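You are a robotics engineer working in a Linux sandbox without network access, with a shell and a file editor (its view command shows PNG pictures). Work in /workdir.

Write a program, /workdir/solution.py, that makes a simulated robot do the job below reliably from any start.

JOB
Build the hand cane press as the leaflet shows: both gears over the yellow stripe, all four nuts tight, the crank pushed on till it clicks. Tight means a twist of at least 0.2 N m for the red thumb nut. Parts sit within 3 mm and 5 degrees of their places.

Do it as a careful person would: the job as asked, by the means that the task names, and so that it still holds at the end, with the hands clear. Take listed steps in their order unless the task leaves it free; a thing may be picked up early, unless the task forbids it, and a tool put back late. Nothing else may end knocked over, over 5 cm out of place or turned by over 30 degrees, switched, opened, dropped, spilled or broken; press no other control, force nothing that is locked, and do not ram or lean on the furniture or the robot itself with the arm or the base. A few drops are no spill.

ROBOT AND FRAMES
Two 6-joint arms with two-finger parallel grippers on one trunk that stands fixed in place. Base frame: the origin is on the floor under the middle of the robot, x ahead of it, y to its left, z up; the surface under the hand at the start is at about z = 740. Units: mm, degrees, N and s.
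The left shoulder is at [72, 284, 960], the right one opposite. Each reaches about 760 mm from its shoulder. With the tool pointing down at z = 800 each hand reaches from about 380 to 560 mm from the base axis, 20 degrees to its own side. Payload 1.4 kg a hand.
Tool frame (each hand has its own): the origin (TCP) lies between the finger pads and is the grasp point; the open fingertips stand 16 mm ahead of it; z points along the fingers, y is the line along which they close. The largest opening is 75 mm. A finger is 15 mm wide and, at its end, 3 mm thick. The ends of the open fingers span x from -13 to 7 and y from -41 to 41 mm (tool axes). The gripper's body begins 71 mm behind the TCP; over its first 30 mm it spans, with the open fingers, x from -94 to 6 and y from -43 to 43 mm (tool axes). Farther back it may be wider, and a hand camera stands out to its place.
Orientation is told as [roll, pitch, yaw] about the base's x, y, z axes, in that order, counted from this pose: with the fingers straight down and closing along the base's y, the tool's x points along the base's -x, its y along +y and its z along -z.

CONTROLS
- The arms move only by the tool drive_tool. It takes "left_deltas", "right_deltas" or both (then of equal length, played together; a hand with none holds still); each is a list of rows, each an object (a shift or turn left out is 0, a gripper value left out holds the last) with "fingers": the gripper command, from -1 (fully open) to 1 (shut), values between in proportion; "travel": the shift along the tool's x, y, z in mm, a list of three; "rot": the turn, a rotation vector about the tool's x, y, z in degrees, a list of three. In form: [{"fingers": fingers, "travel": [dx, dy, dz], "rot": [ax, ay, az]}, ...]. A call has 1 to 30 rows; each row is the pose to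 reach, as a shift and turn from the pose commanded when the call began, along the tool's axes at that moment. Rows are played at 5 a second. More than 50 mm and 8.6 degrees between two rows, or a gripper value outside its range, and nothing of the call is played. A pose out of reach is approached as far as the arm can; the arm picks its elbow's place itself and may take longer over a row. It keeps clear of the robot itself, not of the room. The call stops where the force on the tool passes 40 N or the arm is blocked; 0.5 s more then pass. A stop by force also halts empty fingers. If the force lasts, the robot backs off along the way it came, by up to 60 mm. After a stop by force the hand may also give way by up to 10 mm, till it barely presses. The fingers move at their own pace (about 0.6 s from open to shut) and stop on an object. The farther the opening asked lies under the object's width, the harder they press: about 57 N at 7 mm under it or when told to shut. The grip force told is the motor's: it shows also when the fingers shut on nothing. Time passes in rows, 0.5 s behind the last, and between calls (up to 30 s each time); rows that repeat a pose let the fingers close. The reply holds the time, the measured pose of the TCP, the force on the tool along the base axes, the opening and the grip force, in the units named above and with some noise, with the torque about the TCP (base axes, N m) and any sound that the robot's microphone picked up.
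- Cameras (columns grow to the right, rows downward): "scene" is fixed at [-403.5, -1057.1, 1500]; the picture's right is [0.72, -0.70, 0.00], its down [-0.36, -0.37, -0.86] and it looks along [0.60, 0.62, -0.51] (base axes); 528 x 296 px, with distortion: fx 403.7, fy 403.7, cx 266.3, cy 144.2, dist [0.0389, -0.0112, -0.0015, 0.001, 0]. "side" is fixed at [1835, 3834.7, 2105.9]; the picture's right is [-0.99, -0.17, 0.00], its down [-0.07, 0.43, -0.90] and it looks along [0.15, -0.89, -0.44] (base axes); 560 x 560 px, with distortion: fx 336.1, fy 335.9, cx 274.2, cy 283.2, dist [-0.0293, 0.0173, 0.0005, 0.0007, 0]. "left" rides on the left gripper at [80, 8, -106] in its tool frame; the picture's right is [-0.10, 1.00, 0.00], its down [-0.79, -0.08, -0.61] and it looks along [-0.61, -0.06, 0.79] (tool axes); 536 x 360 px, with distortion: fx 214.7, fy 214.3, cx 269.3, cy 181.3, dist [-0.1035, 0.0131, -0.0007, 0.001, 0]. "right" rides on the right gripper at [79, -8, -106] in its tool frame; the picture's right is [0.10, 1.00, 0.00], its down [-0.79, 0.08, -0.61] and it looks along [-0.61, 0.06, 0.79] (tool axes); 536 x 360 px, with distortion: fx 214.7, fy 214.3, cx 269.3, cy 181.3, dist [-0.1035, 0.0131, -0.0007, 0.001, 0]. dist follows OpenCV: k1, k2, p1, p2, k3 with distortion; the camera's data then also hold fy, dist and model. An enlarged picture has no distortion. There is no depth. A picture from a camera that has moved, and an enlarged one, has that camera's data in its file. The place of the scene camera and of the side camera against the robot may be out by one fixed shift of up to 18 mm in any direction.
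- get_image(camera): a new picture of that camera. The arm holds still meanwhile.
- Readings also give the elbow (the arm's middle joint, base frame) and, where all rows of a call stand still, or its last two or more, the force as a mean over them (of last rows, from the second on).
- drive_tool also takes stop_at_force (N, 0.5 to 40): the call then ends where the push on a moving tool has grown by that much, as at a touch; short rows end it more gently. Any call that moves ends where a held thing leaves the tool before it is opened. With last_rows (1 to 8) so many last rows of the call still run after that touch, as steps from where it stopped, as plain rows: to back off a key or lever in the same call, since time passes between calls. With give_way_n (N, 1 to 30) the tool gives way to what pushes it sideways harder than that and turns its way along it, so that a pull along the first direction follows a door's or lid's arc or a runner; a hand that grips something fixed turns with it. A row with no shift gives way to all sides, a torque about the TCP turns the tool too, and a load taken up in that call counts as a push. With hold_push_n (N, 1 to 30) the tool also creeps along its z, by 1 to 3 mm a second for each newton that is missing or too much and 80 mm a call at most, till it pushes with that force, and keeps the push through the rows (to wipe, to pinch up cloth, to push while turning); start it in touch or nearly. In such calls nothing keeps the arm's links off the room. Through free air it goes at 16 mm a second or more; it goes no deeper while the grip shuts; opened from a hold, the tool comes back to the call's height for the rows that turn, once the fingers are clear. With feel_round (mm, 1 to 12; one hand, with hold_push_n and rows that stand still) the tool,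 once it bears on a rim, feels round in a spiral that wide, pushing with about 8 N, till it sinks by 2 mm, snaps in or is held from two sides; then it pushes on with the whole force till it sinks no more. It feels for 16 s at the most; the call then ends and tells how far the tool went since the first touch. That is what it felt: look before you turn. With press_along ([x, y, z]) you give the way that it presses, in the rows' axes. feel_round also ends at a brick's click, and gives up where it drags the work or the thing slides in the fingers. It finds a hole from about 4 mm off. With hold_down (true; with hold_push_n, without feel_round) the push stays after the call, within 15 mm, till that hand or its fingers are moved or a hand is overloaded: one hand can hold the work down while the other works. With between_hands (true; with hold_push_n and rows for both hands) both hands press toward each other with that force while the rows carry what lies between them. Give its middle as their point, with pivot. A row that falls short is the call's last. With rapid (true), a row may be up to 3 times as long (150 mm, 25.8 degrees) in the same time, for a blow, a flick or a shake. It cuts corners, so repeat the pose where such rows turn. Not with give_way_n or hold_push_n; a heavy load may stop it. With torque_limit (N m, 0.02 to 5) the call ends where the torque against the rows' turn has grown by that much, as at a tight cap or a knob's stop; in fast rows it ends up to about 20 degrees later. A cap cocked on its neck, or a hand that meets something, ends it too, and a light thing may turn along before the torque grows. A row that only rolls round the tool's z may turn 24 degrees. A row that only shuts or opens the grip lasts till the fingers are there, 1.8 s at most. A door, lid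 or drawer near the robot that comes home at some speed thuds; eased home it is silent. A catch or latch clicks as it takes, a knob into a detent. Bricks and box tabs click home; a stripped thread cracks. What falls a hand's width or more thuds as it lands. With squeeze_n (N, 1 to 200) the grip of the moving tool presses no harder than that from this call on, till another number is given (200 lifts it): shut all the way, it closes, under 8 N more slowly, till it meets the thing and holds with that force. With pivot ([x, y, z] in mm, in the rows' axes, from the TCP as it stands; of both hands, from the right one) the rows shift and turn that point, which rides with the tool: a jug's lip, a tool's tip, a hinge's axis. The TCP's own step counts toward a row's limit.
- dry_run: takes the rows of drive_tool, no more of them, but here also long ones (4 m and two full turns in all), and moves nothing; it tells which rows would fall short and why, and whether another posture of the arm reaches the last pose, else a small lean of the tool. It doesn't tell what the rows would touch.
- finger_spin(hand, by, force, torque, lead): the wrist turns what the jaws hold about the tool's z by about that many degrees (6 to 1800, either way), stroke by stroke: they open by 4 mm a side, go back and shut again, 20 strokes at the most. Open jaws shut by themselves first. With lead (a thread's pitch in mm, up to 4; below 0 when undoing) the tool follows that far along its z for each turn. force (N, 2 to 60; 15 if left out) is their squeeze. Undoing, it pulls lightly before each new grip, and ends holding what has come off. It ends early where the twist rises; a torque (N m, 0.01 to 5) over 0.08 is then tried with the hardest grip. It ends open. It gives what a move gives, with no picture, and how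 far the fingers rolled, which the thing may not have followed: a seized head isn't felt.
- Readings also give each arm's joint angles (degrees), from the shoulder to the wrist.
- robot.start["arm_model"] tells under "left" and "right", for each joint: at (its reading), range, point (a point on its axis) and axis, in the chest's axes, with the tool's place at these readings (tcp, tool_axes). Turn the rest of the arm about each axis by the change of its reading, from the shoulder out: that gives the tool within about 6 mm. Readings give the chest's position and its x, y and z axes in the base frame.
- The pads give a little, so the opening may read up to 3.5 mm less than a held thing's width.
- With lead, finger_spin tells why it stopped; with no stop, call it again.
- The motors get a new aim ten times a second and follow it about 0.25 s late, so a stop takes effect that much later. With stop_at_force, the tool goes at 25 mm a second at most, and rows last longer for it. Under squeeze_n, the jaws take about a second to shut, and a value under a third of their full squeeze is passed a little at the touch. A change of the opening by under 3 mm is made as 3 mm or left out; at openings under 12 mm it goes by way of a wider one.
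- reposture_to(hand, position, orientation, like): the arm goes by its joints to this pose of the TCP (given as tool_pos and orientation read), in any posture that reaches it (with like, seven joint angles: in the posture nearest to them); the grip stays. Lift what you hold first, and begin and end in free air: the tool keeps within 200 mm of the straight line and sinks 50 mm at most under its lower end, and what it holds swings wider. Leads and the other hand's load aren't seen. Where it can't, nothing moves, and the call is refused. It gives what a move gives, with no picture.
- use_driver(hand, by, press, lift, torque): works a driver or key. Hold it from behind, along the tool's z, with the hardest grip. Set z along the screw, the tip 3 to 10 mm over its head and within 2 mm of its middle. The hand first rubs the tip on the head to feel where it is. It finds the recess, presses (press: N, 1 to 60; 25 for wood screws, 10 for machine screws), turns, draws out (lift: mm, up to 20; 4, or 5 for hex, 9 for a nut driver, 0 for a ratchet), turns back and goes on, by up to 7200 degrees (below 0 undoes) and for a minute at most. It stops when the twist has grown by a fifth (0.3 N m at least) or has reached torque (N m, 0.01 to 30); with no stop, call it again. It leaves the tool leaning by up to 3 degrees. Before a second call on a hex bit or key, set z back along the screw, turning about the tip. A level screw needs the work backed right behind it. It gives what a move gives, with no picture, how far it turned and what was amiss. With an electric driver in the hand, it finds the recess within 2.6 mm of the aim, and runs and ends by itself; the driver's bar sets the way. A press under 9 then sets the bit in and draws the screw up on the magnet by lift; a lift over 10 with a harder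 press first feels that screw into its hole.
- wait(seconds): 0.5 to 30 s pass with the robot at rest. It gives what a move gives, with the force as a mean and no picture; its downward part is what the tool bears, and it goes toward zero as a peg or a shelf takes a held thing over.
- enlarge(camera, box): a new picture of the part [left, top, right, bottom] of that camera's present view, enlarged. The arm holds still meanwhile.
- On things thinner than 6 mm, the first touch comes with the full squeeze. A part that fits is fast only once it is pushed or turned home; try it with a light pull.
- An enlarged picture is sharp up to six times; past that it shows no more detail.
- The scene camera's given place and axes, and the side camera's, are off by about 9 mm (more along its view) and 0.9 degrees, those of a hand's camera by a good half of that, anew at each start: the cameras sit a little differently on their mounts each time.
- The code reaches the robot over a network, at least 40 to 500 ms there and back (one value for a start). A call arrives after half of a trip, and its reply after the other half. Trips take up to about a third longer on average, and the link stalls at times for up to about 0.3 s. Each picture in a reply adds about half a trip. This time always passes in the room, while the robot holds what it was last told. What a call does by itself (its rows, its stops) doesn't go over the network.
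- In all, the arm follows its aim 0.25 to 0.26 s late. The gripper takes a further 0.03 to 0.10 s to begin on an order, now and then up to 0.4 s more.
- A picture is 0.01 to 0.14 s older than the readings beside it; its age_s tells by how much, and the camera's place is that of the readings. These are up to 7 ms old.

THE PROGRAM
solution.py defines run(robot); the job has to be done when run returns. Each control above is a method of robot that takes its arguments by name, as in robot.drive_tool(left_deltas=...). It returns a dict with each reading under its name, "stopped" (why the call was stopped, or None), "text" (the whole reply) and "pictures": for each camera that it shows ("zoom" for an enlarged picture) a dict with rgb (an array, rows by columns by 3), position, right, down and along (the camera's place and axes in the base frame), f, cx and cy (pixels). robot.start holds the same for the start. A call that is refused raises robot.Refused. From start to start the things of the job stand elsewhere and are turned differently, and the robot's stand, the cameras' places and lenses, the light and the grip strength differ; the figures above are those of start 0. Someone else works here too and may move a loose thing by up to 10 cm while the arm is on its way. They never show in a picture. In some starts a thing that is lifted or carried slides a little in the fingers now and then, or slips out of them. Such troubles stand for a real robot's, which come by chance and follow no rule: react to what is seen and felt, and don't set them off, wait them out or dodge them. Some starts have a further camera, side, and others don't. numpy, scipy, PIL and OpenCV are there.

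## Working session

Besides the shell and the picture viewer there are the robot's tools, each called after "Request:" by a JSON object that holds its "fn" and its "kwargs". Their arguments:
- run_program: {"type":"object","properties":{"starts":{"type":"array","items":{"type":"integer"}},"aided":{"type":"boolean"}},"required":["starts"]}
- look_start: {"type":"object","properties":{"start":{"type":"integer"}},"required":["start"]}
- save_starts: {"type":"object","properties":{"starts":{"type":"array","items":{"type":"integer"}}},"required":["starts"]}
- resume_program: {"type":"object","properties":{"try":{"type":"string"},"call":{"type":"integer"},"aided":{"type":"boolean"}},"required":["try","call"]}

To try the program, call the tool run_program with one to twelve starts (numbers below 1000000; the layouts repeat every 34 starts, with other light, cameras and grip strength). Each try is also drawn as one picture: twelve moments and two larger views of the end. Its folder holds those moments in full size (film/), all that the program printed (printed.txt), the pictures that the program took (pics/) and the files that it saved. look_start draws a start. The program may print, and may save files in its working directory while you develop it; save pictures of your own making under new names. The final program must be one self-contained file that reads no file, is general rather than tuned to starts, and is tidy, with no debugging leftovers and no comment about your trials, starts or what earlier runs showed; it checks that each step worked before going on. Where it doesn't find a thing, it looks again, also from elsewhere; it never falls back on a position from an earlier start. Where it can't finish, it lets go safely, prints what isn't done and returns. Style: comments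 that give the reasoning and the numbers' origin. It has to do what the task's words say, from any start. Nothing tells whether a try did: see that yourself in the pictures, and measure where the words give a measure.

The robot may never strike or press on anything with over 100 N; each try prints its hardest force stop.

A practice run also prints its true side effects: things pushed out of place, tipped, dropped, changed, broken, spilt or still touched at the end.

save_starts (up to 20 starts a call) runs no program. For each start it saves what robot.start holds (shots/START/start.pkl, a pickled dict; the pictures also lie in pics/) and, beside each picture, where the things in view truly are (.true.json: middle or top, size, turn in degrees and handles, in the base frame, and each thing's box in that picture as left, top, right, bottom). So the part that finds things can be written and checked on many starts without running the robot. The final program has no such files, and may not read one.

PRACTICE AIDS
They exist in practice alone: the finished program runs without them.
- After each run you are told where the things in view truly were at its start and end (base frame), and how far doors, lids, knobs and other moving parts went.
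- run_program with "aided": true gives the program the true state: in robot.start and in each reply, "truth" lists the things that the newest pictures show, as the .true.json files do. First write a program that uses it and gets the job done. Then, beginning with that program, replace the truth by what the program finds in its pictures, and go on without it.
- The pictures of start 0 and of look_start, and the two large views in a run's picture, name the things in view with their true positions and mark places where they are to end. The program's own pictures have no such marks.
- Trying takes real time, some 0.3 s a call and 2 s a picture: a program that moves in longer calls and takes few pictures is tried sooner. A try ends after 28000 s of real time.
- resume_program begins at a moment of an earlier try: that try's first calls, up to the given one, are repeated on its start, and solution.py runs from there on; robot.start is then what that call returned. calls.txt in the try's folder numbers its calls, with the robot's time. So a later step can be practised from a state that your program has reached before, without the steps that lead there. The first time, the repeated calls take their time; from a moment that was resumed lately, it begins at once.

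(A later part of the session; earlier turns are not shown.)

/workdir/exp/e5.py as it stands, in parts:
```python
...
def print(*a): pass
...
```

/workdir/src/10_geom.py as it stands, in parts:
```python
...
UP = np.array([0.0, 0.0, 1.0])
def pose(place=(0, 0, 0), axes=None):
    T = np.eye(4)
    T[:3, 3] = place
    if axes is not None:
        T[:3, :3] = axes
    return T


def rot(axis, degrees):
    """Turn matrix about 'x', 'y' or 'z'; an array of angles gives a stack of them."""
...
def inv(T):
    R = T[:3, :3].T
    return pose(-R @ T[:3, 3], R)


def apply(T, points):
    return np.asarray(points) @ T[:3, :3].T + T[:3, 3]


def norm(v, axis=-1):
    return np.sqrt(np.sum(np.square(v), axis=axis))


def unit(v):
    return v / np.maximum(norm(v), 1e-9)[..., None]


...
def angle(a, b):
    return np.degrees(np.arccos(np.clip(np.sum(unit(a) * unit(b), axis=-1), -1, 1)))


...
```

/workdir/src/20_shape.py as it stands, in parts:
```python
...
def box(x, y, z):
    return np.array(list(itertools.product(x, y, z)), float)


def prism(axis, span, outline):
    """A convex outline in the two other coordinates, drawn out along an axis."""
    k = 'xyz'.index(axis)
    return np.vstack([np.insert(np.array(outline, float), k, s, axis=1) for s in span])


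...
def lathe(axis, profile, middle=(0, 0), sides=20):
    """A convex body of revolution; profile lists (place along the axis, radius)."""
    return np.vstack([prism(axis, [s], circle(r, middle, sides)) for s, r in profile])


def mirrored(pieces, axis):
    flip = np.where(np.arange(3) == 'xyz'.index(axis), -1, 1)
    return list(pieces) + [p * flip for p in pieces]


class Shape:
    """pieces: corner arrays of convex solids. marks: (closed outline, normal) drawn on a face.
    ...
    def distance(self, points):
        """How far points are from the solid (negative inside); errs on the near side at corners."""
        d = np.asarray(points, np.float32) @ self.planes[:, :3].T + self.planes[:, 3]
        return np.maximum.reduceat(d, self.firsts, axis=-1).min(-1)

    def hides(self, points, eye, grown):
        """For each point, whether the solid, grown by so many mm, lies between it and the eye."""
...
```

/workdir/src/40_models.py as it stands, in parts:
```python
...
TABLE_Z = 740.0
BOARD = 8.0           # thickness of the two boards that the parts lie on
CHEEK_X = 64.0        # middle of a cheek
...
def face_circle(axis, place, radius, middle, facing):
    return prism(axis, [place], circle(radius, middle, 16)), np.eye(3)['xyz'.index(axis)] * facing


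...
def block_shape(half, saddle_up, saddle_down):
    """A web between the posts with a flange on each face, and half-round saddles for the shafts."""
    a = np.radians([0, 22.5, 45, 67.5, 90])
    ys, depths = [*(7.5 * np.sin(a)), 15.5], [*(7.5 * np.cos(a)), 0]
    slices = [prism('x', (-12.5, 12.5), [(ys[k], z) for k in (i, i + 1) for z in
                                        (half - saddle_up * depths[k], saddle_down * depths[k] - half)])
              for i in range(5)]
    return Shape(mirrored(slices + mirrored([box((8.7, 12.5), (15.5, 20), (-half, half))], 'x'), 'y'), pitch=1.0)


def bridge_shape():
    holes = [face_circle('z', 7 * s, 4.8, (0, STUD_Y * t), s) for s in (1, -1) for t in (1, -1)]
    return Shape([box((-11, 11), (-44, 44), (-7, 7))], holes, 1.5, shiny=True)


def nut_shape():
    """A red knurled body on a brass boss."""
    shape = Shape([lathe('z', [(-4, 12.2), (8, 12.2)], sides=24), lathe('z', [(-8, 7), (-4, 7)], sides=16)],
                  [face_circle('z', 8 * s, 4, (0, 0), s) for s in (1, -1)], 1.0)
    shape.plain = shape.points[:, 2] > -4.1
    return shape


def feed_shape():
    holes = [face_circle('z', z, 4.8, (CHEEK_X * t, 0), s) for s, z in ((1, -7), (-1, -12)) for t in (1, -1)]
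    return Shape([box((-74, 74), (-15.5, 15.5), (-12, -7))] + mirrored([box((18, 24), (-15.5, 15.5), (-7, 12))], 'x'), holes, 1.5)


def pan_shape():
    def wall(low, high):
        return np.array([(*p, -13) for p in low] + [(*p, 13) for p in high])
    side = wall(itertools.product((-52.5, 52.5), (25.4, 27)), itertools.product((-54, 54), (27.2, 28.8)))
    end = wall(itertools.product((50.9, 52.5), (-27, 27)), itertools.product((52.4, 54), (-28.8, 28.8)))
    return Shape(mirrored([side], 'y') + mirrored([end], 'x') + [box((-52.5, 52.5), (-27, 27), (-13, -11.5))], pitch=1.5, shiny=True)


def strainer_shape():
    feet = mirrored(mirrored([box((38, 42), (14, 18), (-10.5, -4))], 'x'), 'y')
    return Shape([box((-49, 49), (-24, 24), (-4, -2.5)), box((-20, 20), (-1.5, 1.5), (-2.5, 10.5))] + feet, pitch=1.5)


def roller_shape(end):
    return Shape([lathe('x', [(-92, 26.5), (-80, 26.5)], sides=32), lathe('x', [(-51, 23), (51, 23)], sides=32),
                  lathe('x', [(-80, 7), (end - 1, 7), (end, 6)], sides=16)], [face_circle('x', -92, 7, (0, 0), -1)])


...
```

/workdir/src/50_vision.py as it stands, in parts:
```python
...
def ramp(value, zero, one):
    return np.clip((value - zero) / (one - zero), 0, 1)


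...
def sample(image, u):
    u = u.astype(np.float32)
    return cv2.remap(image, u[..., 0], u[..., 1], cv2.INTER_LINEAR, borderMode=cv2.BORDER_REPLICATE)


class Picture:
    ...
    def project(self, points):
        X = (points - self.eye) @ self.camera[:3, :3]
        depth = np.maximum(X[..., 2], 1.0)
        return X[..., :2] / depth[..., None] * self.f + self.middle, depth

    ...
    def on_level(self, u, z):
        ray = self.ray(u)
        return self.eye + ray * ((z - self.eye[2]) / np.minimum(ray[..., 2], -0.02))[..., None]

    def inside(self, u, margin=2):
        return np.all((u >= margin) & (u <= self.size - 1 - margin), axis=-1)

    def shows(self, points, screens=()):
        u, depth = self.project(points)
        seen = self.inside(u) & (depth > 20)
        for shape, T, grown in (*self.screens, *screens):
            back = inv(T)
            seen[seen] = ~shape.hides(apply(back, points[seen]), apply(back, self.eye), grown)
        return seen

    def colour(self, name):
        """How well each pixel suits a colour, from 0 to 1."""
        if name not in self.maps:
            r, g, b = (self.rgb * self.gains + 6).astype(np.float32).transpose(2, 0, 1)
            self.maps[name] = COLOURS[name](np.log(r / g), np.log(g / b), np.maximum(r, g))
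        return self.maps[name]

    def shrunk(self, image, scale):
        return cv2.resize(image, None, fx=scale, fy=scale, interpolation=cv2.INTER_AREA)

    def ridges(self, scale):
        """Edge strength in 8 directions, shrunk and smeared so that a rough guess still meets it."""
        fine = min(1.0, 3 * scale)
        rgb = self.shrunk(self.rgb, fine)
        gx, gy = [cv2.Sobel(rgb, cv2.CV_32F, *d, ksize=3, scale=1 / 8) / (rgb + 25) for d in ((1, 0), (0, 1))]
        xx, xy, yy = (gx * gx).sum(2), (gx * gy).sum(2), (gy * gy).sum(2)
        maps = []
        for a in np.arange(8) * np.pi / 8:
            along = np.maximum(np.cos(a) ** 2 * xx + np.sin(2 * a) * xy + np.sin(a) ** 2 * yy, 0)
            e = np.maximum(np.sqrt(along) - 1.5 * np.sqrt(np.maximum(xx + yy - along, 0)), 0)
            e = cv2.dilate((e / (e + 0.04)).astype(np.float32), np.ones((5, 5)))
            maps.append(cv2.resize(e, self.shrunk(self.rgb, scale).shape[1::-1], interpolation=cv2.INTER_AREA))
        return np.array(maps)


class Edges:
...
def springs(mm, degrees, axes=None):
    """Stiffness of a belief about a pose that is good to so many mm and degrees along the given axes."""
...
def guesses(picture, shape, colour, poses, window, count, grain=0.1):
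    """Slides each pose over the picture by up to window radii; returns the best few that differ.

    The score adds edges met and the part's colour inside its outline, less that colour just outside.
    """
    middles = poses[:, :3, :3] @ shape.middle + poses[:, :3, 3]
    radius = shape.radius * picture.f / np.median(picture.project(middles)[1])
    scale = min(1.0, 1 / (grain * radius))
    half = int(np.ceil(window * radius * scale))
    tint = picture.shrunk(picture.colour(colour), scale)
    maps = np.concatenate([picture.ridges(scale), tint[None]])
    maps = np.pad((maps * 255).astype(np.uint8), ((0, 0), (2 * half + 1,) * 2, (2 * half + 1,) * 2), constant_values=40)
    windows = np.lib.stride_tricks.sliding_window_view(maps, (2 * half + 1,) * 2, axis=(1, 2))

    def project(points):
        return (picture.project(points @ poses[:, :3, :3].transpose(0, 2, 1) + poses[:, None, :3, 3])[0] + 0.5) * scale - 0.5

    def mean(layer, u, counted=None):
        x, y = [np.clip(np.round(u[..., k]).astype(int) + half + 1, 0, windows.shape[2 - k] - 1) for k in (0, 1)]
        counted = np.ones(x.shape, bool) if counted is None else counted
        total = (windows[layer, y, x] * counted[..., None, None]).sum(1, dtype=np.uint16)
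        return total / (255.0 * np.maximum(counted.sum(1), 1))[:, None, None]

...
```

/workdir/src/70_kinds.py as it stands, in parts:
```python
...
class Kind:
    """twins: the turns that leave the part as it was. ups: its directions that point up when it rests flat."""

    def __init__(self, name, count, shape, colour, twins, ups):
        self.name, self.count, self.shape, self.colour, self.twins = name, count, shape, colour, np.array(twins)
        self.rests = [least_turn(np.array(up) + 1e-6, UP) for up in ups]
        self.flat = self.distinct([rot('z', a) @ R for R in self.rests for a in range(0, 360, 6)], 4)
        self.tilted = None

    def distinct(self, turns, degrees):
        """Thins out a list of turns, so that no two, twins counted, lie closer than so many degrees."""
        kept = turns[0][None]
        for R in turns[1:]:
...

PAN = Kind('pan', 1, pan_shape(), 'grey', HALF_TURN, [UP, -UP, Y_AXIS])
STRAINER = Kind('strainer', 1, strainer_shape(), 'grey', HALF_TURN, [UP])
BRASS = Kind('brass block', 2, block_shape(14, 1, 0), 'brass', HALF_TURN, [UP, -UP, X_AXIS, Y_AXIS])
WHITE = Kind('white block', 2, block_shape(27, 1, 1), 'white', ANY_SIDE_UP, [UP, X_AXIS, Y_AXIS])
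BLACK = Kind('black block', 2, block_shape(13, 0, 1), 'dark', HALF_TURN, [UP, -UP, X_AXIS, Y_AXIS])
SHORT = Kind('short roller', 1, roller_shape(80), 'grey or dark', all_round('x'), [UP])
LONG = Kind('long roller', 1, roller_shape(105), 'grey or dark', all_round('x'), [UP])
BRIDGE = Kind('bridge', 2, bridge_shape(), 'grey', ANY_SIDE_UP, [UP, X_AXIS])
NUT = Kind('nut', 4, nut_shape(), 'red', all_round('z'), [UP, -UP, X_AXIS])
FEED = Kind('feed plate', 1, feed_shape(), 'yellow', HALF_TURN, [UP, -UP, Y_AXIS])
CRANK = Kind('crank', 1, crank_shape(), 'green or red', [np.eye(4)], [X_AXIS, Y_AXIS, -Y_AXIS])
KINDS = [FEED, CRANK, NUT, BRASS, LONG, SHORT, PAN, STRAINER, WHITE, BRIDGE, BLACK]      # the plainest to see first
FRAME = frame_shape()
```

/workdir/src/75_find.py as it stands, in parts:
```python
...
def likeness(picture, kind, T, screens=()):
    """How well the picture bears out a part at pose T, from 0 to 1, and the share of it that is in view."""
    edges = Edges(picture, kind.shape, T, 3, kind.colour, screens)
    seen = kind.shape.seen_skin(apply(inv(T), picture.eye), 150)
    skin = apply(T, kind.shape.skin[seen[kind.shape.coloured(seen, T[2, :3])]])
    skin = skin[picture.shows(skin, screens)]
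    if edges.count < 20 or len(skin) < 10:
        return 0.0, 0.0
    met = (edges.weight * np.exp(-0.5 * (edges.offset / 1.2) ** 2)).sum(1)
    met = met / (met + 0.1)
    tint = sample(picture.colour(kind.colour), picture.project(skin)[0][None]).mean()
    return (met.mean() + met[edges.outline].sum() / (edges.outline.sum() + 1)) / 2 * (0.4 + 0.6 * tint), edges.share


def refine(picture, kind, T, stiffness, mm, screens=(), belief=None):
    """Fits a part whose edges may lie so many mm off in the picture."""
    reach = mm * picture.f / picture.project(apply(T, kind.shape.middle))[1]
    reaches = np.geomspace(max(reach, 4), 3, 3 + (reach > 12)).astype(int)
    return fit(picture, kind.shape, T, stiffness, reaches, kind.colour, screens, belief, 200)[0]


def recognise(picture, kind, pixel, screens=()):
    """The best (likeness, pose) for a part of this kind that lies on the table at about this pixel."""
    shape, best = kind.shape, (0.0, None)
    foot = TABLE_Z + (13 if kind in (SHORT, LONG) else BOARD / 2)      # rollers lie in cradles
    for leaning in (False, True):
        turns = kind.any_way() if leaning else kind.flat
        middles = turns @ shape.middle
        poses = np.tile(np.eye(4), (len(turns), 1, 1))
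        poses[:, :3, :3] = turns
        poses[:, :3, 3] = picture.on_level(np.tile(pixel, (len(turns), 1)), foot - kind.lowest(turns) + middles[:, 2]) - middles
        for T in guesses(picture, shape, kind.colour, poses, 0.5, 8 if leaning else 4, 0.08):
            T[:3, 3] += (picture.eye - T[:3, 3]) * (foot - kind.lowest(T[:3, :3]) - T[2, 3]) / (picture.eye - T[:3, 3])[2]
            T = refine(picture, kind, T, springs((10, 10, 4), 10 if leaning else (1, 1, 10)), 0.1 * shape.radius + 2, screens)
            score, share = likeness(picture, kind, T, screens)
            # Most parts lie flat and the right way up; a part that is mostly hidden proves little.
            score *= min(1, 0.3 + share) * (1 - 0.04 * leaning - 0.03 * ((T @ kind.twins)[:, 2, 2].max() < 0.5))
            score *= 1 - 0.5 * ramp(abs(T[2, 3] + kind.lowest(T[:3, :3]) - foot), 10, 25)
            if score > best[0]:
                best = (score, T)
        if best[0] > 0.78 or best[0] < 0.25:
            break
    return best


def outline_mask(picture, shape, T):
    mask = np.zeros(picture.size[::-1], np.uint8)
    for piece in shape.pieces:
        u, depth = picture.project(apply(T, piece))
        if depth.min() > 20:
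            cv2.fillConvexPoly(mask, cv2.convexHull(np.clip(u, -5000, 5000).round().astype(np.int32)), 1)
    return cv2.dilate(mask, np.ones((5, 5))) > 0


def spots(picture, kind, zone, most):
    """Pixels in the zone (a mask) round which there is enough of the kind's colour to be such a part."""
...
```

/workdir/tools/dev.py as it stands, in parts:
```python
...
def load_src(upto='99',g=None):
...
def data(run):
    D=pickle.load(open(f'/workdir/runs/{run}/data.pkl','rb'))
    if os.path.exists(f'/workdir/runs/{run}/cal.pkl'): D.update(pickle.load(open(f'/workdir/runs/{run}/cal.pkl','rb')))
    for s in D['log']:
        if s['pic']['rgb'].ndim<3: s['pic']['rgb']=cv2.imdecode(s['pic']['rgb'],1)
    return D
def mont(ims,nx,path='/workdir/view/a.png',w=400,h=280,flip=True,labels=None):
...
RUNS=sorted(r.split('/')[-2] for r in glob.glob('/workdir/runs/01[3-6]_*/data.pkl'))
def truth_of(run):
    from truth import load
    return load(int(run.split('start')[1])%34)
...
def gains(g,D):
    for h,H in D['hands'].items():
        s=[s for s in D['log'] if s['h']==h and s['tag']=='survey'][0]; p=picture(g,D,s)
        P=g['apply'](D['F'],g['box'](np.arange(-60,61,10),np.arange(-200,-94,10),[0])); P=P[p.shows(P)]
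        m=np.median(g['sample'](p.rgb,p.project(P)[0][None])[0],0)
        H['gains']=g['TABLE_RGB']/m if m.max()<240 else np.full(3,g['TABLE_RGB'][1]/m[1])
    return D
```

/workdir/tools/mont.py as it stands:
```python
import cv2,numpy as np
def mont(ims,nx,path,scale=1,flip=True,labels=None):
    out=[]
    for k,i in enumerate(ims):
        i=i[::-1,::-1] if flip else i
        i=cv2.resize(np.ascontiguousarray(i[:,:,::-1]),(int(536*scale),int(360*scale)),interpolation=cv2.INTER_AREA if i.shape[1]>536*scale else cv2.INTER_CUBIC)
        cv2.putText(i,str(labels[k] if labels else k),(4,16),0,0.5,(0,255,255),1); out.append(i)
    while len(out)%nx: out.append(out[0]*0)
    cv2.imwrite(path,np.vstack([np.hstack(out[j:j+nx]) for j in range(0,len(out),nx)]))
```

```bash
cd /workdir; python3 - <<'E'
s=open('src/40_models.py').read()
s=s.replace("[(-4, 12.2), (8, 12.2)], sides=24), lathe('z', [(-8, 7), (-4, 7)]","[(-3.6, 12.7), (8, 12.7)], sides=24), lathe('z', [(-8, 6.5), (-3.6, 6.5)]").replace("> -4.1","> -3.7")
s=s.replace("[*(7.5 * np.sin(a)), 15.5]","[*(7.5 * np.sin(a)), 15.3]").replace("prism('x', (-12.5, 12.5)","prism('x', (-12.6, 12.6)").replace("box((8.7, 12.5), (15.5, 20)","box((8.7, 12.6), (15.3, 19.9)")
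s=s.replace("face_circle('z', 7 * s, 4.8,","face_circle('z', 6.8 * s, 5,").replace("(-44, 44), (-7, 7))]","(-43.9, 43.9), (-6.8, 6.8))]")
s=s.replace("face_circle('z', z, 4.8, (CHEEK_X * t, 0), s) for s, z in ((1, -7), (-1, -12))","face_circle('z', z, 5, (CHEEK_X * t, 0), s) for s, z in ((1, -7.4), (-1, -12))")
s=s.replace("    return Shape([box((-74, 74), (-15.5, 15.5), (-12, -7))] + mirrored([box((18, 24), (-15.5, 15.5), (-7, 12))], 'x'), holes, 1.5)","    fins = mirrored([box((18.1, 23.8), (-15.3, 15.3), (-7.4, 11.3))], 'x')\n    return Shape([box((-74, 74), (-15.3, 15.3), (-12, -7.4))] + fins, holes, 1.5)")
s=s.replace("(25.4, 27)), itertools.product((-54, 54), (27.2, 28.8)))","(26.2, 27.3)), itertools.product((-54, 54), (27.3, 28.4)))").replace("itertools.product((50.9, 52.5), (-27, 27)), itertools.product((52.4, 54), (-28.8, 28.8)))","itertools.product((51.7, 52.8), (-27.3, 27.3)), itertools.product((52.9, 54), (-28.4, 28.4)))")
s=s.replace("itertools.product((-52.5, 52.5), (26.2","itertools.product((-52.8, 52.8), (26.2").replace("[box((-52.5, 52.5), (-27, 27), (-13, -11.5))]","[box((-52.8, 52.8), (-27.3, 27.3), (-13.3, -12))]").replace("[(*p, -13) for p in low] + [(*p, 13) for p in high]","[(*p, -13.3) for p in low] + [(*p, 13.3) for p in high]")
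s=s.replace("(-10.5, -4))], 'x'), 'y')","(-10.5, -3.5))], 'x'), 'y')").replace("(-24, 24), (-4, -2.5)), box((-20, 20), (-1.5, 1.5), (-2.5, 10.5))]","(-24, 24), (-3.5, -2)), box((-20, 20), (-1.5, 1.5), (-2, 10.6))]")
s=s.replace("[(-51, 23), (51, 23)]","[(-50.2, 23), (50.2, 23)]").replace("[(-80, 7), (end - 1, 7), (end, 6)]","[(-80, 6.8), (end - 1, 6.8), (end, 6)]")
open('src/40_models.py','w').write(s)
s=open('src/70_kinds.py').read()
s=s.replace("roller_shape(80)","roller_shape(77.5)").replace("roller_shape(105)","roller_shape(103)").replace("block_shape(14,","block_shape(13.8,").replace("block_shape(27,","block_shape(26.8,").replace("block_shape(13,","block_shape(12.8,")
open('src/70_kinds.py','w').write(s)
s=open('src/75_find.py').read()
s=s.replace('''    return cv2.dilate(mask, np.ones((5, 5))) > 0
''','''    spare = int(np.clip(4 * picture.f / picture.project(apply(T, shape.middle))[1], 1, 20))      # 4 mm
    return cv2.dilate(mask, np.ones((2 * spare + 1,) * 2)) > 0
''')
s+='''class Part:
    def __init__(self, kind, T):
        self.kind, self.pose, self.fitted = kind, T, False

    @property
    def middle(self):
        return apply(self.pose, self.kind.shape.middle)

    def overlaps(self, other):
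        """Whether the two would fill the same room, so that one of them is a mistake."""
        small, large = sorted((self, other), key=lambda part: part.kind.shape.radius)
        points = apply(inv(large.pose) @ small.pose, small.kind.shape.skin[::5])
        return np.mean(large.kind.shape.distance(points) < 3) > 0.3


class Ground:
    """The table top and the two boards as convex outlines in the base's x and y, from their colours."""
    CELL = 3.0

    def __init__(self, pictures, bench):
        self.bench = bench
        cells = np.stack(np.meshgrid(np.arange(-570, 570, self.CELL), np.arange(-390, 240, self.CELL), [BOARD / 2]), -1)[:, :, 0]
        self.cells = apply(bench, cells)
        votes = np.zeros((3,) + cells.shape[:2])
        for picture in pictures:
            u, depth = picture.project(self.cells)
            hidden = np.any([outline_mask(picture, shape, T) for shape, T, _ in picture.screens + [(FRAME, bench, 0)]], axis=0)
            weight = picture.inside(u) * (1 - sample(hidden.astype(np.float32), u)) * (300 / np.maximum(depth, 150)) ** 4
            votes += weight * np.array([np.ones_like(weight), *[sample(picture.colour(c), u) for c in ('wood', 'board')]])
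        seen, wood, board = votes
        self.table = cv2.convexHull(np.vstack(self.patches(wood > 0.5 * seen + 0.01, 15)))[:, 0]
        self.boards = [cv2.boxPoints(cv2.minAreaRect(p)) for p in self.patches(board > 0.5 * seen + 0.01, 5)]

    def patches(self, mask, thinnest):
        """The cells of the one or two largest patches of a mask, without specks and thin streaks."""
        mask = cv2.morphologyEx(mask.astype(np.uint8), cv2.MORPH_CLOSE, np.ones((3, 3)))
        labels, stats = cv2.connectedComponentsWithStats(cv2.morphologyEx(mask, cv2.MORPH_OPEN, np.ones((thinnest,) * 2)))[1:3]
        largest = np.argsort(-stats[1:, 4])[:2] + 1
        return [self.cells[labels == k][:, :2].astype(np.float32) for k in largest if stats[k, 4] * self.CELL ** 2 > 100 ** 2]

    @staticmethod
    def within(outline, points):
        """How far points lie inside a convex outline, in mm."""
        inward = unit((np.roll(outline, -1, axis=0) - outline) @ [[0, 1], [-1, 0]])
        inward *= np.sign(np.sum((outline.mean(0) - outline) * inward, axis=1))[:, None]
        return (points[..., :2] @ inward.T - np.sum(outline * inward, axis=1)).min(-1)

    def on_board(self, points):
        return np.max([self.within(b, points) for b in self.boards] + [np.full(points.shape[:-1], -1e3)], axis=0)

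    def height(self, points):
        """The level of what lies beneath; a board's edge is known to a few mm only."""
        return TABLE_Z + BOARD * ramp(self.on_board(points), -5, -1)

    def beyond(self, points):
        """How far points lie behind the far edge of the nearer board, where the leaflet and the wall begin."""
        local = apply(inv(self.bench), points)
        ends = [apply(inv(self.bench), np.c_[b, np.zeros(4)]) for b in self.boards]
        far = [max([e[:, 1].max() for e in ends if s * e[:, 0].mean() > 0] + [80]) for s in (-1, 1)]
        return local[..., 1] - np.where(local[..., 0] < -150, far[0], far[1])

    def zone(self, picture):
        """The pixels in which a part that lies on the table could show."""
        points = picture.on_level(np.dstack(np.indices(picture.size[::-1])[::-1]), TABLE_Z + 15)
        return (self.within(self.table, points) > -15) & (self.beyond(points) < 25)


def find_parts(pictures, ground, press, known):
    """Looks for all parts that are not among the known ones; returns those found."""
    zones, screens, parts = [ground.zone(picture) for picture in pictures], [], list(known)

    def explain(shape, T):
        screens.append((shape, T, 1.0))
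        for picture, zone in zip(pictures, zones):
            zone &= ~outline_mask(picture, shape, T)

    for picture, zone in zip(pictures, zones):
        for shape, T, _ in picture.screens:
            zone &= ~outline_mask(picture, shape, T)
    for shape, T in [(FRAME, press)] + [(part.kind.shape, part.pose) for part in known]:
        explain(shape, T)
    for kind in KINDS:
        missing = kind.count - sum(part.kind is kind for part in parts)
        if not missing:
            continue
        # Spots far from a picture's border go first: there the whole part shows.
        places = [(picture, u) for picture, zone in zip(pictures, zones) for u in spots(picture, kind, zone, missing + 2)]
        places.sort(key=lambda place: -np.minimum(place[1], place[0].size - place[1]).min() / place[0].f)
        found = []
        for picture, u in places:
            sure = [part for score, part in found if score > kind.sure]
            if len(sure) >= missing:
                break
            if any(outline_mask(picture, kind.shape, part.pose)[int(u[1]), int(u[0])] for part in sure):
                continue
            score, T = recognise(picture, kind, u, screens)
            if score > kind.sure - 0.2 and not any(Part(kind, T).overlaps(other) for other in parts):
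                rivals = [entry for entry in found if Part(kind, T).overlaps(entry[1])]
                if all(score > entry[0] for entry in rivals):
                    found = [entry for entry in found if entry not in rivals] + [(score, Part(kind, T))]
        for score, part in sorted(found, key=lambda entry: -entry[0])[:missing]:
            part.score = score
            parts.append(part)
            explain(kind.shape, part.pose)
    return parts[len(known):]


'''
s=s.replace("min(1, 0.3 + share)","min(1, 0.1 + share)").replace("if best[0] > 0.78 or best[0] < 0.25:","if best[0] > kind.sure + 0.05 or best[0] < 0.25:")
open('src/75_find.py','w').write(s)
s=open('src/70_kinds.py').read()
s=s.replace('''    """twins: the turns that leave the part as it was. ups: its directions that point up when it rests flat."""

    def __init__(self, name, count, shape, colour, twins, ups):
        self.name, self.count, self.shape, self.colour, self.twins = name, count, shape, colour, np.array(twins)''','''    """sure: a likeness that only a true fit reaches. twins: the turns that leave the part as it was.
    ups: its directions that point up when it rests flat."""

    def __init__(self, name, count, shape, colour, sure, twins, ups):
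        self.name, self.count, self.shape, self.colour = name, count, shape, colour
        self.sure, self.twins = sure, np.array(twins)''')
for a,b in (("pan_shape(), 'grey',",0.73),("strainer_shape(), 'grey',",0.74),("'brass',",0.68),("'white',",0.69),("'dark',",0.72),("'grey or dark',",0.6),("bridge_shape(), 'grey',",0.74),("'red',",0.72),("'yellow',",0.62),("'green or red',",0.58)):
    s=s.replace(a,f"{a} {b},")
open('src/70_kinds.py','w').write(s)
E
cat > tools/survey_test.py <<'E'
import sys; sys.path.insert(0,'/workdir/tools')
from dev import *
load_src('75',globals())
NAME={'brass':BRASS,'white':WHITE,'black':BLACK,'clamp':BRIDGE,'red':NUT,'feed':FEED,'juice':PAN,'pulp':STRAINER,'short-shafted':SHORT,'long-shafted':LONG}
ims=[];lab=[]
for r in sys.argv[1:] or RUNS:
    D=gains(globals(),data(r)); F=D['F']; t=time.time()
    pics=[picture(globals(),D,s) for s in D['log'] if s['tag']=='survey' or (s['tag']=='part' and 'roller' in s['true']['name'])]
    G=Ground(pics,F); t1=time.time(); parts=find_parts(pics,G,F,[]); t2=time.time()
    msg=[]
    for tr in truth_of(r):
        k=NAME.get(tr['name'].split()[0])
        if k is None: continue
        c=[p for p in parts if p.kind is k]
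        if not c: msg.append('MISSING '+k.name); continue
        p=min(c,key=lambda p:norm(p.middle-tr['centre'])); e=norm(p.middle-tr['centre']); tilt=angle((p.pose@k.twins)[:,:3,2],UP).min()
        if e>8 or (abs(tilt-tr['tilt'])>6 and k not in(SHORT,LONG)): msg.append(f"{k.name} e{e:.0f} tilt{tilt:.0f}/{tr['tilt']} s{p.score:.2f}")
    print(r,len(parts),len(G.boards),f'{t1-t:.1f} {t2-t1:.1f}',msg,[f'{p.kind.name} {p.score:.2f}' for p in parts if p.score<p.kind.sure-.05])
    im=np.zeros((300,560,3),np.uint8); px=lambda P:((apply(inv(F),np.c_[P[:,:2],np.zeros(len(P))])[:,:2]*(1,-1)+(560,240))/2).astype(np.int32)
    for o in [G.table]+G.boards: cv2.polylines(im,[px(o)],True,(150,100,50))
    for sh,T in [(FRAME,F)]+[(p.kind.shape,p.pose) for p in parts]:
        for pc in sh.pieces: cv2.polylines(im,[cv2.convexHull(px(apply(T,pc)))],True,(255,255,255))
    ims.append(im); lab.append(r)
    pickle.dump((G.table,G.boards,F,[(p.kind.name,p.pose) for p in parts]),open(f'/workdir/runs/{r}/world.pkl','wb'))
mont(ims,3,w=560,h=300,flip=False,labels=lab)
E
time python3 tools/survey_test.py
```

```text
013_start0 18 2 0.3 37.4 ['bridge e549 tilt1/0 s0.74', 'bridge e475 tilt1/0 s0.74', 'feed plate e9 tilt1/0 s0.63', 'pan e9 tilt1/0 s0.81', 'long roller e95 tilt0/90 s0.58', 'nut e8 tilt90/90 s0.73', 'short roller e339 tilt0/90 s0.41'] ['nut 0.54', 'short roller 0.41', 'black block 0.67', 'black block 0.66']
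013_start1 10 2 0.2 24.8 ['black block e61 tilt0/0 s0.73', 'brass block e165 tilt0/0 s0.61', 'bridge e419 tilt22/0 s0.54', 'bridge e402 tilt22/0 s0.54', 'long roller e90 tilt1/90 s0.58', 'MISSING nut', 'MISSING nut', 'short roller e89 tilt0/90 s0.66', 'white block e274 tilt0/90 s0.81'] ['brass block 0.61', 'white block 0.55', 'bridge 0.54']
014_start10 18 2 0.2 27.3 ['bridge e8 tilt7/0 s0.71', 'bridge e5 tilt10/0 s0.73', 'long roller e89 tilt1/90 s0.60', 'short roller e91 tilt1/90 s0.67'] []
014_start12 18 2 0.2 24.7 ['bridge e73 tilt1/0 s0.83', 'pan e9 tilt179/0 s0.80'] ['black block 0.66']
014_start17 18 2 0.2 28.6 ['bridge e9 tilt1/0 s0.84', 'bridge e18 tilt26/0 s0.65', 'long roller e91 tilt1/90 s0.52', 'short roller e89 tilt1/90 s0.63'] ['long roller 0.52', 'bridge 0.65']
014_start2 18 2 0.2 19.1 ['bridge e9 tilt1/0 s0.75', 'pan e2 tilt179/8 s0.81', 'long roller e91 tilt0/90 s0.60', 'nut e9 tilt42/42 s0.78', 'short roller e88 tilt1/90 s0.65'] []
014_start20 17 1 0.2 26.0 ['bridge e9 tilt1/0 s0.82', 'bridge e9 tilt1/0 s0.75', 'MISSING feed plate', 'pan e8 tilt2/0 s0.75', 'long roller e95 tilt1/90 s0.61', 'short roller e85 tilt1/90 s0.68'] ['nut 0.65']
014_start21 18 2 0.2 20.3 ['bridge e15 tilt2/0 s0.74', 'feed plate e16 tilt8/10 s0.61', 'long roller e9 tilt1/90 s0.73', 'short roller e11 tilt1/90 s0.73'] []
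014_start22 15 2 0.2 19.1 ['bridge e9 tilt2/0 s0.84', 'pan e640 tilt89/0 s0.58', 'MISSING long roller', 'nut e77 tilt0/90 s0.80', 'MISSING short roller'] ['pan 0.58']
014_start25 17 2 0.2 20.4 ['bridge e8 tilt14/0 s0.76', 'pan e4 tilt178/0 s0.80'] ['crank 0.50']
014_start3 18 2 0.2 28.1 ['bridge e15 tilt3/0 s0.82', 'long roller e91 tilt0/90 s0.60', 'short roller e90 tilt0/90 s0.63'] ['feed plate 0.56', 'black block 0.66']
014_start4 18 2 0.2 32.2 ['nut e9 tilt0/0 s0.82', 'nut e10 tilt0/0 s0.84'] ['nut 0.65']
014_start5 18 2 0.2 21.5 ['bridge e12 tilt1/0 s0.73', 'long roller e93 tilt0/90 s0.61', 'nut e8 tilt90/90 s0.57', 'short roller e86 tilt0/90 s0.66'] ['nut 0.57']
014_start9 18 2 0.2 21.9 ['feed plate e13 tilt8/8 s0.48', 'pan e14 tilt0/0 s0.83'] ['feed plate 0.48']
real	5m59.821s
user	5m55.422s
sys	0m1.037s
```

View /workdir/view/a.png

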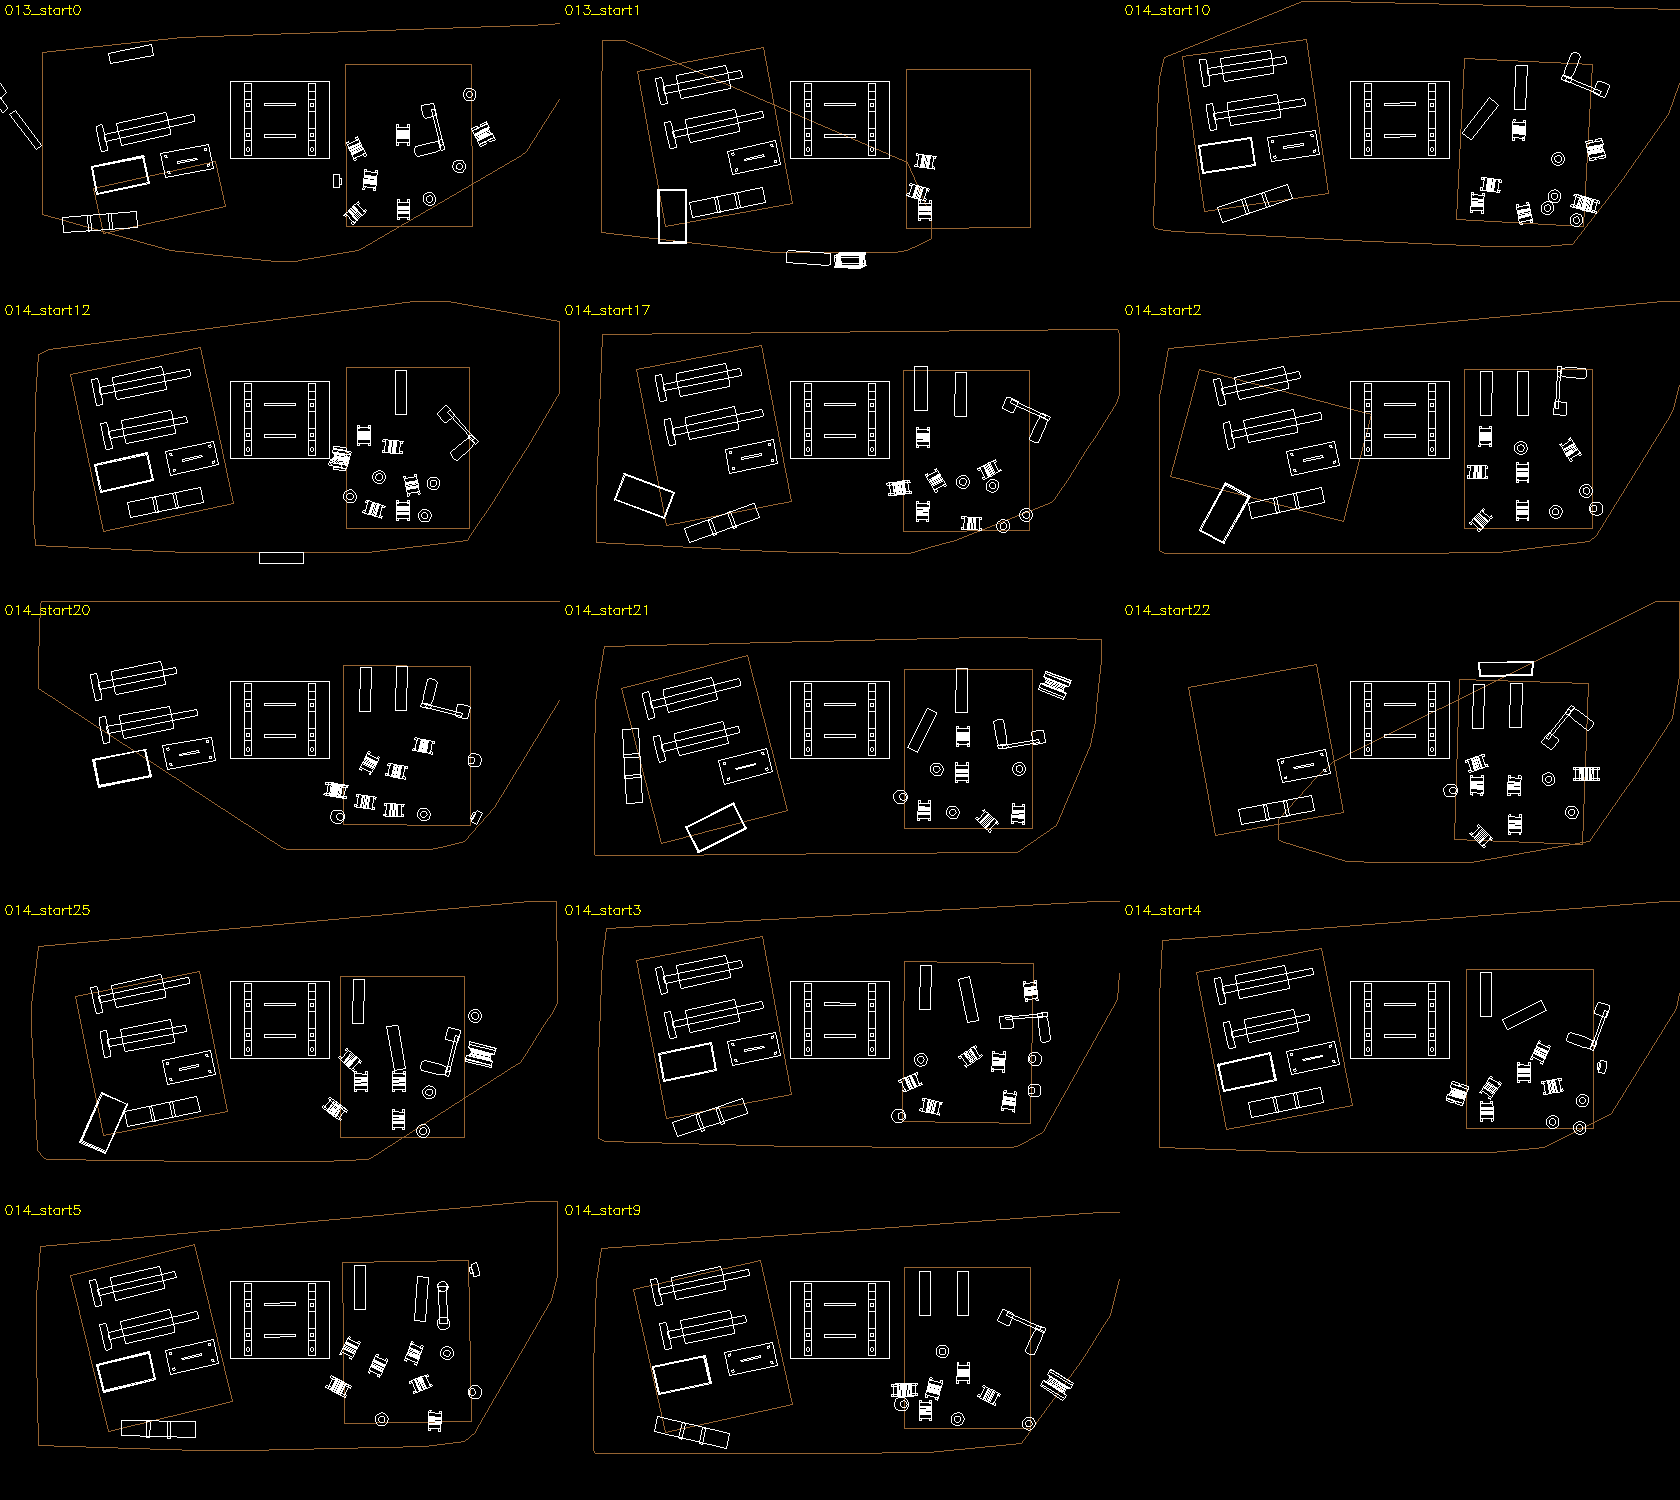

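```bash
cd /workdir; python3 - <<'E'
s=open('src/75_find.py').read()
a=s.index("        self.table = cv2.convexHull("); b=s.index("    @staticmethod\n    def within")
s=s[:a]+'''        board = self.patches(board > 0.5 * seen + 0.01, 5)
        self.boards = [self.rectangle(self.cells[half]) for half in (board & (cells[..., 0] < 0), board & (cells[..., 0] > 0))
                       if half.sum() * self.CELL ** 2 > 100 ** 2]
        self.table = cv2.convexHull(self.cells[board | self.patches(wood > 0.5 * seen + 0.01, 11)][:, :2].astype(np.float32))[:, 0]

    def patches(self, mask, thinnest):
        """A mask without streaks under so many cells wide, and without patches under 60 mm square."""
        mask = cv2.morphologyEx(mask.astype(np.uint8), cv2.MORPH_CLOSE, np.ones((3, 3)))
        labels, stats = cv2.connectedComponentsWithStats(cv2.morphologyEx(mask, cv2.MORPH_OPEN, np.ones((thinnest,) * 2)))[1:3]
        return (labels > 0) & (stats[:, 4] * self.CELL ** 2 > 60 ** 2)[labels]

    @staticmethod
    def rectangle(points):
        """The rectangle round the points along whose sides most of them lie; parts may hide its corners."""
        turns = rot('z', np.arange(0, 90, 0.5))[:, :2, :2]
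        turned = points[::3, :2] @ turns
        low, high = turned.min(1), turned.max(1)
        k = ((turned < low[:, None] + 10) | (turned > high[:, None] - 10)).sum((1, 2)).argmax()
        return np.array([low[k], (high[k, 0], low[k, 1]), high[k], (low[k, 0], high[k, 1])]) @ turns[k].T

'''+s[b:]
s=s.replace('''    return (met.mean() + met[edges.outline].sum() / (edges.outline.sum() + 1)) / 2 * (0.4 + 0.6 * tint), edges.share
''','''    rim = edges.outline / (edges.outline.sum() + 1)
    around = sample(picture.colour(kind.colour), (edges.u + 5 * edges.n)[None])[0] @ rim
    return (met.mean() + met @ rim) / 2 * (0.4 + 0.6 * tint) * (1 - 0.3 * ramp(around, 0.25, 0.6)), edges.share
''')
s=s.replace("- 0.03 * ((T @ kind.twins)[:, 2, 2].max() < 0.5))","- 0.08 * ramp((T @ kind.twins)[:, 2, 2].max(), 0.7, -0.5))")
s=s.replace("missing = kind.count - sum(part.kind is kind for part in parts)","missing = kind.count - sum(kind is (SHORT if part.kind is LONG else part.kind) for part in parts)")
s=s.replace("            if score > kind.sure - 0.2 and not any(Part(kind, T).overlaps(other) for other in parts):","            if (score > kind.sure - 0.2 and ground.within(ground.table, T[:3, 3]) > -8\n                    and not any(Part(kind, T).overlaps(other) for other in parts)):")
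s=s.replace('''    return parts[len(known):]
''','''    rollers = [part for part in parts[len(known):] if part.kind is SHORT]
    if rollers and not any(part.kind is LONG for part in known):
        ends = [long_end(pictures, part.pose) for part in rollers]
        if max(ends) > 0.5 or sum(part.kind is SHORT for part in parts) == 2:
            rollers[np.argmax(ends)].kind = LONG
    return parts[len(known):]
''')
s=s.replace('''def find_parts(''','''def long_end(pictures, T):
    """How much steel shows where only the long roller has a shaft; the two are alike otherwise."""
    steel = [0.5]
    for picture in pictures:
        if picture.shows(apply(T, [(-50, 0, 0), (100, 0, 0)])).all():
            end = apply(refine(picture, SHORT, T, springs(5, 2), 6), [(x, 0, 0) for x in range(84, 101, 2)])
            steel.append(sample(picture.colour(SHORT.colour), picture.project(end)[0][None]).mean())
    return np.mean(steel)


def find_parts(''')
open('src/75_find.py','w').write(s)
s=open('src/70_kinds.py').read()
s=s.replace("SHORT = Kind('short roller', 1,","SHORT = Kind('short roller', 2,").replace("KINDS = [FEED, CRANK, NUT, BRASS, LONG, SHORT, PAN, STRAINER, WHITE, BRIDGE, BLACK]      # the plainest to see first","# The order of search, the plainest to see first. Both rollers are sought as short ones and told apart later.\nKINDS = [FEED, CRANK, NUT, BRASS, SHORT, PAN, STRAINER, WHITE, BRIDGE, BLACK]")
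open('src/70_kinds.py','w').write(s)
s=open('tools/survey_test.py').read()
s=s.replace("if e>8 or","if e>10 or")
open('tools/survey_test.py','w').write(s)
E
python3 -m cProfile -s cumtime tools/survey_test.py 014_start2 | head -50
```

```text
014_start2 18 2 0.3 16.7 [] []
         6056518 function calls (6041832 primitive calls) in 17.938 seconds

   Ordered by: cumulative time

   ncalls  tottime  percall  cumtime  percall filename:lineno(function)
    389/1    0.003    0.000   17.939   17.939 {built-in method builtins.exec}
        1    0.001    0.001   17.939   17.939 survey_test.py:1(<module>)
        1    0.003    0.003   16.737   16.737 75_find.py:167(find_parts)
       93    0.029    0.000   15.675    0.169 75_find.py:27(recognise)
     3357    0.326    0.000    8.117    0.002 50_vision.py:100(__init__)
      807    0.011    0.000    7.691    0.010 75_find.py:20(refine)
      807    0.031    0.000    7.615    0.009 50_vision.py:164(fit)
      146    0.147    0.001    4.939    0.034 50_vision.py:175(guesses)
    69267    2.060    0.000    4.368    0.000 20_shape.py:94(hides)
     4183    0.418    0.000    4.156    0.001 50_vision.py:64(shows)
      796    0.040    0.000    2.837    0.004 75_find.py:4(likeness)
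   367690    2.758    0.000    2.758    0.000 {method 'reduce' of 'numpy.ufunc' objects}
     3357    0.691    0.000    2.260    0.001 50_vision.py:120(_search)
      146    0.795    0.005    2.247    0.015 50_vision.py:82(ridges)
   208898    0.185    0.000    2.103    0.000 fromnumeric.py:2338(sum)
   208997    0.213    0.000    1.886    0.000 fromnumeric.py:69(_wrapreduction)
     4932    0.169    0.000    1.859    0.000 20_shape.py:111(seen_edges)
   119606    0.318    0.000    1.675    0.000 10_geom.py:53(norm)
    21007    0.092    0.000    1.358    0.000 20_shape.py:132(view)
       56    0.003    0.000    1.169    0.021 __init__.py:1(<module>)
     2769    0.871    0.000    0.871    0.000 {resize}
      515    0.693    0.001    0.816    0.002 50_vision.py:192(mean)
     1600    0.001    0.000    0.760    0.000 50_vision.py:79(shrunk)
    23576    0.014    0.000    0.729    0.000 {method 'sum' of 'numpy.ndarray' objects}
    23576    0.007    0.000    0.715    0.000 _methods.py:49(_sum)
    15112    0.020    0.000    0.701    0.000 50_vision.py:31(sample)
    19832    0.658    0.000    0.658    0.000 {method 'reduceat' of 'numpy.ufunc' objects}
    15112    0.652    0.000    0.652    0.000 {remap}
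     2561    0.352    0.000    0.645    0.000 50_vision.py:141(solve)
     2371    0.057    0.000    0.581    0.000 20_shape.py:122(seen_skin)
   143399    0.560    0.000    0.577    0.000 10_geom.py:49(apply)
        1    0.000    0.000    0.494    0.494 dev.py:7(load_src)
      140    0.053    0.000    0.485    0.003 75_find.py:61(spots)
    33585    0.133    0.000    0.476    0.000 10_geom.py:57(unit)
    66521    0.217    0.000    0.443    0.000 10_geom.py:44(inv)
     2561    0.021    0.000    0.413    0.000 10_geom.py:66(gap)
    472/3    0.002    0.000    0.407    0.136 <frozen importlib._bootstrap>:1349(_find_and_load)
    471/3    0.002    0.000    0.407    0.136 <frozen importlib._bootstrap>:1304(_find_and_load_unlocked)
    451/4    0.001    0.000    0.406    0.102 <frozen importlib._bootstrap>:911(_load_unlocked)
    366/4    0.001    0.000    0.406    0.102 <frozen importlib._bootstrap_external>:1017(exec_module)
   1111/9    0.005    0.000    0.405    0.045 <frozen importlib._bootstrap>:480(_call_with_frames_removed)
   112079    0.060    0.000    0.401    0.000 fromnumeric.py:51(_wrapfunc)
    21488    0.396    0.000    0.396    0.000 50_vision.py:48(project)
       14    0.002    0.000    0.358    0.026 75_find.py:151(zone)
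```

```bash
cd /workdir; python3 - <<'E'
s=open('src/50_vision.py').read()
s=s.replace('''        for shape, T, grown in (*self.screens, *screens):
            back = inv(T)
            seen[seen] = ~shape.hides(apply(back, points[seen]), apply(back, self.eye), grown)
        return seen
''','''        screens = [*self.screens, *screens]
        if screens and seen.any():
            # Only a screen whose ball comes near the bundle of rays needs the full test.
            middle = points[seen].mean(0)
            ray, balls = middle - self.eye, np.array([T[:3, :3] @ shape.middle + T[:3, 3] for shape, T, _ in screens])
            apart = norm(self.eye + np.clip((balls - self.eye) @ ray / (ray @ ray), 0, 1)[:, None] * ray - balls)
            for (shape, T, grown), room in zip(screens, apart - norm(points[seen] - middle).max()):
                if room < shape.radius + 3:
                    back = inv(T)
                    seen[seen] = ~shape.hides(apply(back, points[seen]), apply(back, self.eye), grown)
        return seen
''')
s=s.replace('''        fine = min(1.0, 3 * scale)
''','''        if scale in self.maps:
            return self.maps[scale]
        fine = min(1.0, 3 * scale)
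''').replace('''self.shrunk(self.rgb, scale).shape[1::-1], interpolation=cv2.INTER_AREA))
        return np.array(maps)''','''size, interpolation=cv2.INTER_AREA))
        return self.maps.setdefault(scale, np.array(maps))''').replace("        maps = []\n        for a in np.arange(8)","        maps, size = [], self.shrunk(xx, scale / fine).shape[::-1]\n        for a in np.arange(8)")
s=s.replace("        maps, size = [], self.shrunk(xx, scale / fine).shape[::-1]","        maps, size = [], self.shrunk(self.rgb, scale).shape[1::-1]")
s=s.replace("np.cos(a) ** 2 * xx + np.sin(2 * a) * xy + np.sin(a) ** 2 * yy, 0)","float(np.cos(a) ** 2) * xx + float(np.sin(2 * a)) * xy + float(np.sin(a) ** 2) * yy, 0)")
s=s.replace("    scale = min(1.0, 1 / (grain * radius))\n","    scale = min(1.0, 1.25 ** -round(np.log(grain * radius) / np.log(1.25)))      # in steps, so that the maps are shared\n")
open('src/50_vision.py','w').write(s)
s=open('src/10_geom.py').read()
s=s.replace('''def norm(v, axis=-1):
    return np.sqrt(np.sum(np.square(v), axis=axis))''','''def norm(v):
    return np.sqrt(np.einsum('...i,...i', v, v))''')
open('src/10_geom.py','w').write(s)
E
(python3 tools/survey_test.py 013_start0 013_start1 014_start10 014_start12 014_start17 014_start20 014_start21 > /tmp/a.txt 2>&1 &) ; python3 tools/survey_test.py 014_start2 014_start22 014_start25 014_start3 014_start4 014_start5 014_start9; sleep 15; cat /tmp/a.txt
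```

```text
014_start2 18 2 0.3 10.8 [] []
014_start22 17 2 0.3 17.9 ['pan e10 tilt11/0 s0.64', 'nut e77 tilt0/90 s0.80'] ['pan 0.64']
014_start25 18 2 0.3 15.0 ['bridge e8 tilt14/0 s0.76', 'pan e4 tilt178/0 s0.76'] ['crank 0.49']
014_start3 18 2 0.2 15.7 ['bridge e15 tilt3/0 s0.82', 'bridge e15 tilt25/0 s0.67'] ['feed plate 0.57', 'bridge 0.67', 'black block 0.66']
014_start4 18 2 0.2 20.8 [] ['nut 0.64']
014_start5 18 2 0.2 14.4 ['bridge e13 tilt1/0 s0.74'] ['nut 0.56']
014_start9 18 2 0.2 11.6 ['feed plate e13 tilt8/8 s0.48', 'pan e14 tilt0/0 s0.83', 'short roller e12 tilt0/90 s0.66'] ['feed plate 0.48', 'white block 0.52']
013_start0 17 2 0.3 18.5 ['bridge e17 tilt2/0 s0.66', 'bridge e12 tilt17/0 s0.66', 'MISSING long roller'] ['crank 0.53', 'nut 0.54', 'short roller 0.55', 'bridge 0.66', 'bridge 0.66', 'black block 0.67', 'black block 0.66']
013_start1 18 2 0.3 21.1 ['bridge e16 tilt2/0 s0.82'] ['brass block 0.61', 'pan 0.67', 'bridge 0.68']
014_start10 18 2 0.3 15.2 ['bridge e9 tilt11/0 s0.72'] []
014_start12 18 2 0.2 14.5 ['bridge e15 tilt20/0 s0.62'] ['bridge 0.62', 'black block 0.66']
014_start17 18 2 0.3 14.3 ['bridge e24 tilt17/0 s0.63'] ['bridge 0.63']
014_start20 17 1 0.2 19.5 ['MISSING feed plate', 'pan e292 tilt71/0 s0.60', 'long roller e14 tilt0/90 s0.44'] ['nut 0.63', 'long roller 0.44', 'pan 0.60', 'strainer 0.69']
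014_start21 18 2 0.2 13.4 ['bridge e12 tilt11/0 s0.72', 'feed plate e16 tilt8/10 s0.61', 'short roller e11 tilt1/90 s0.70'] []
```

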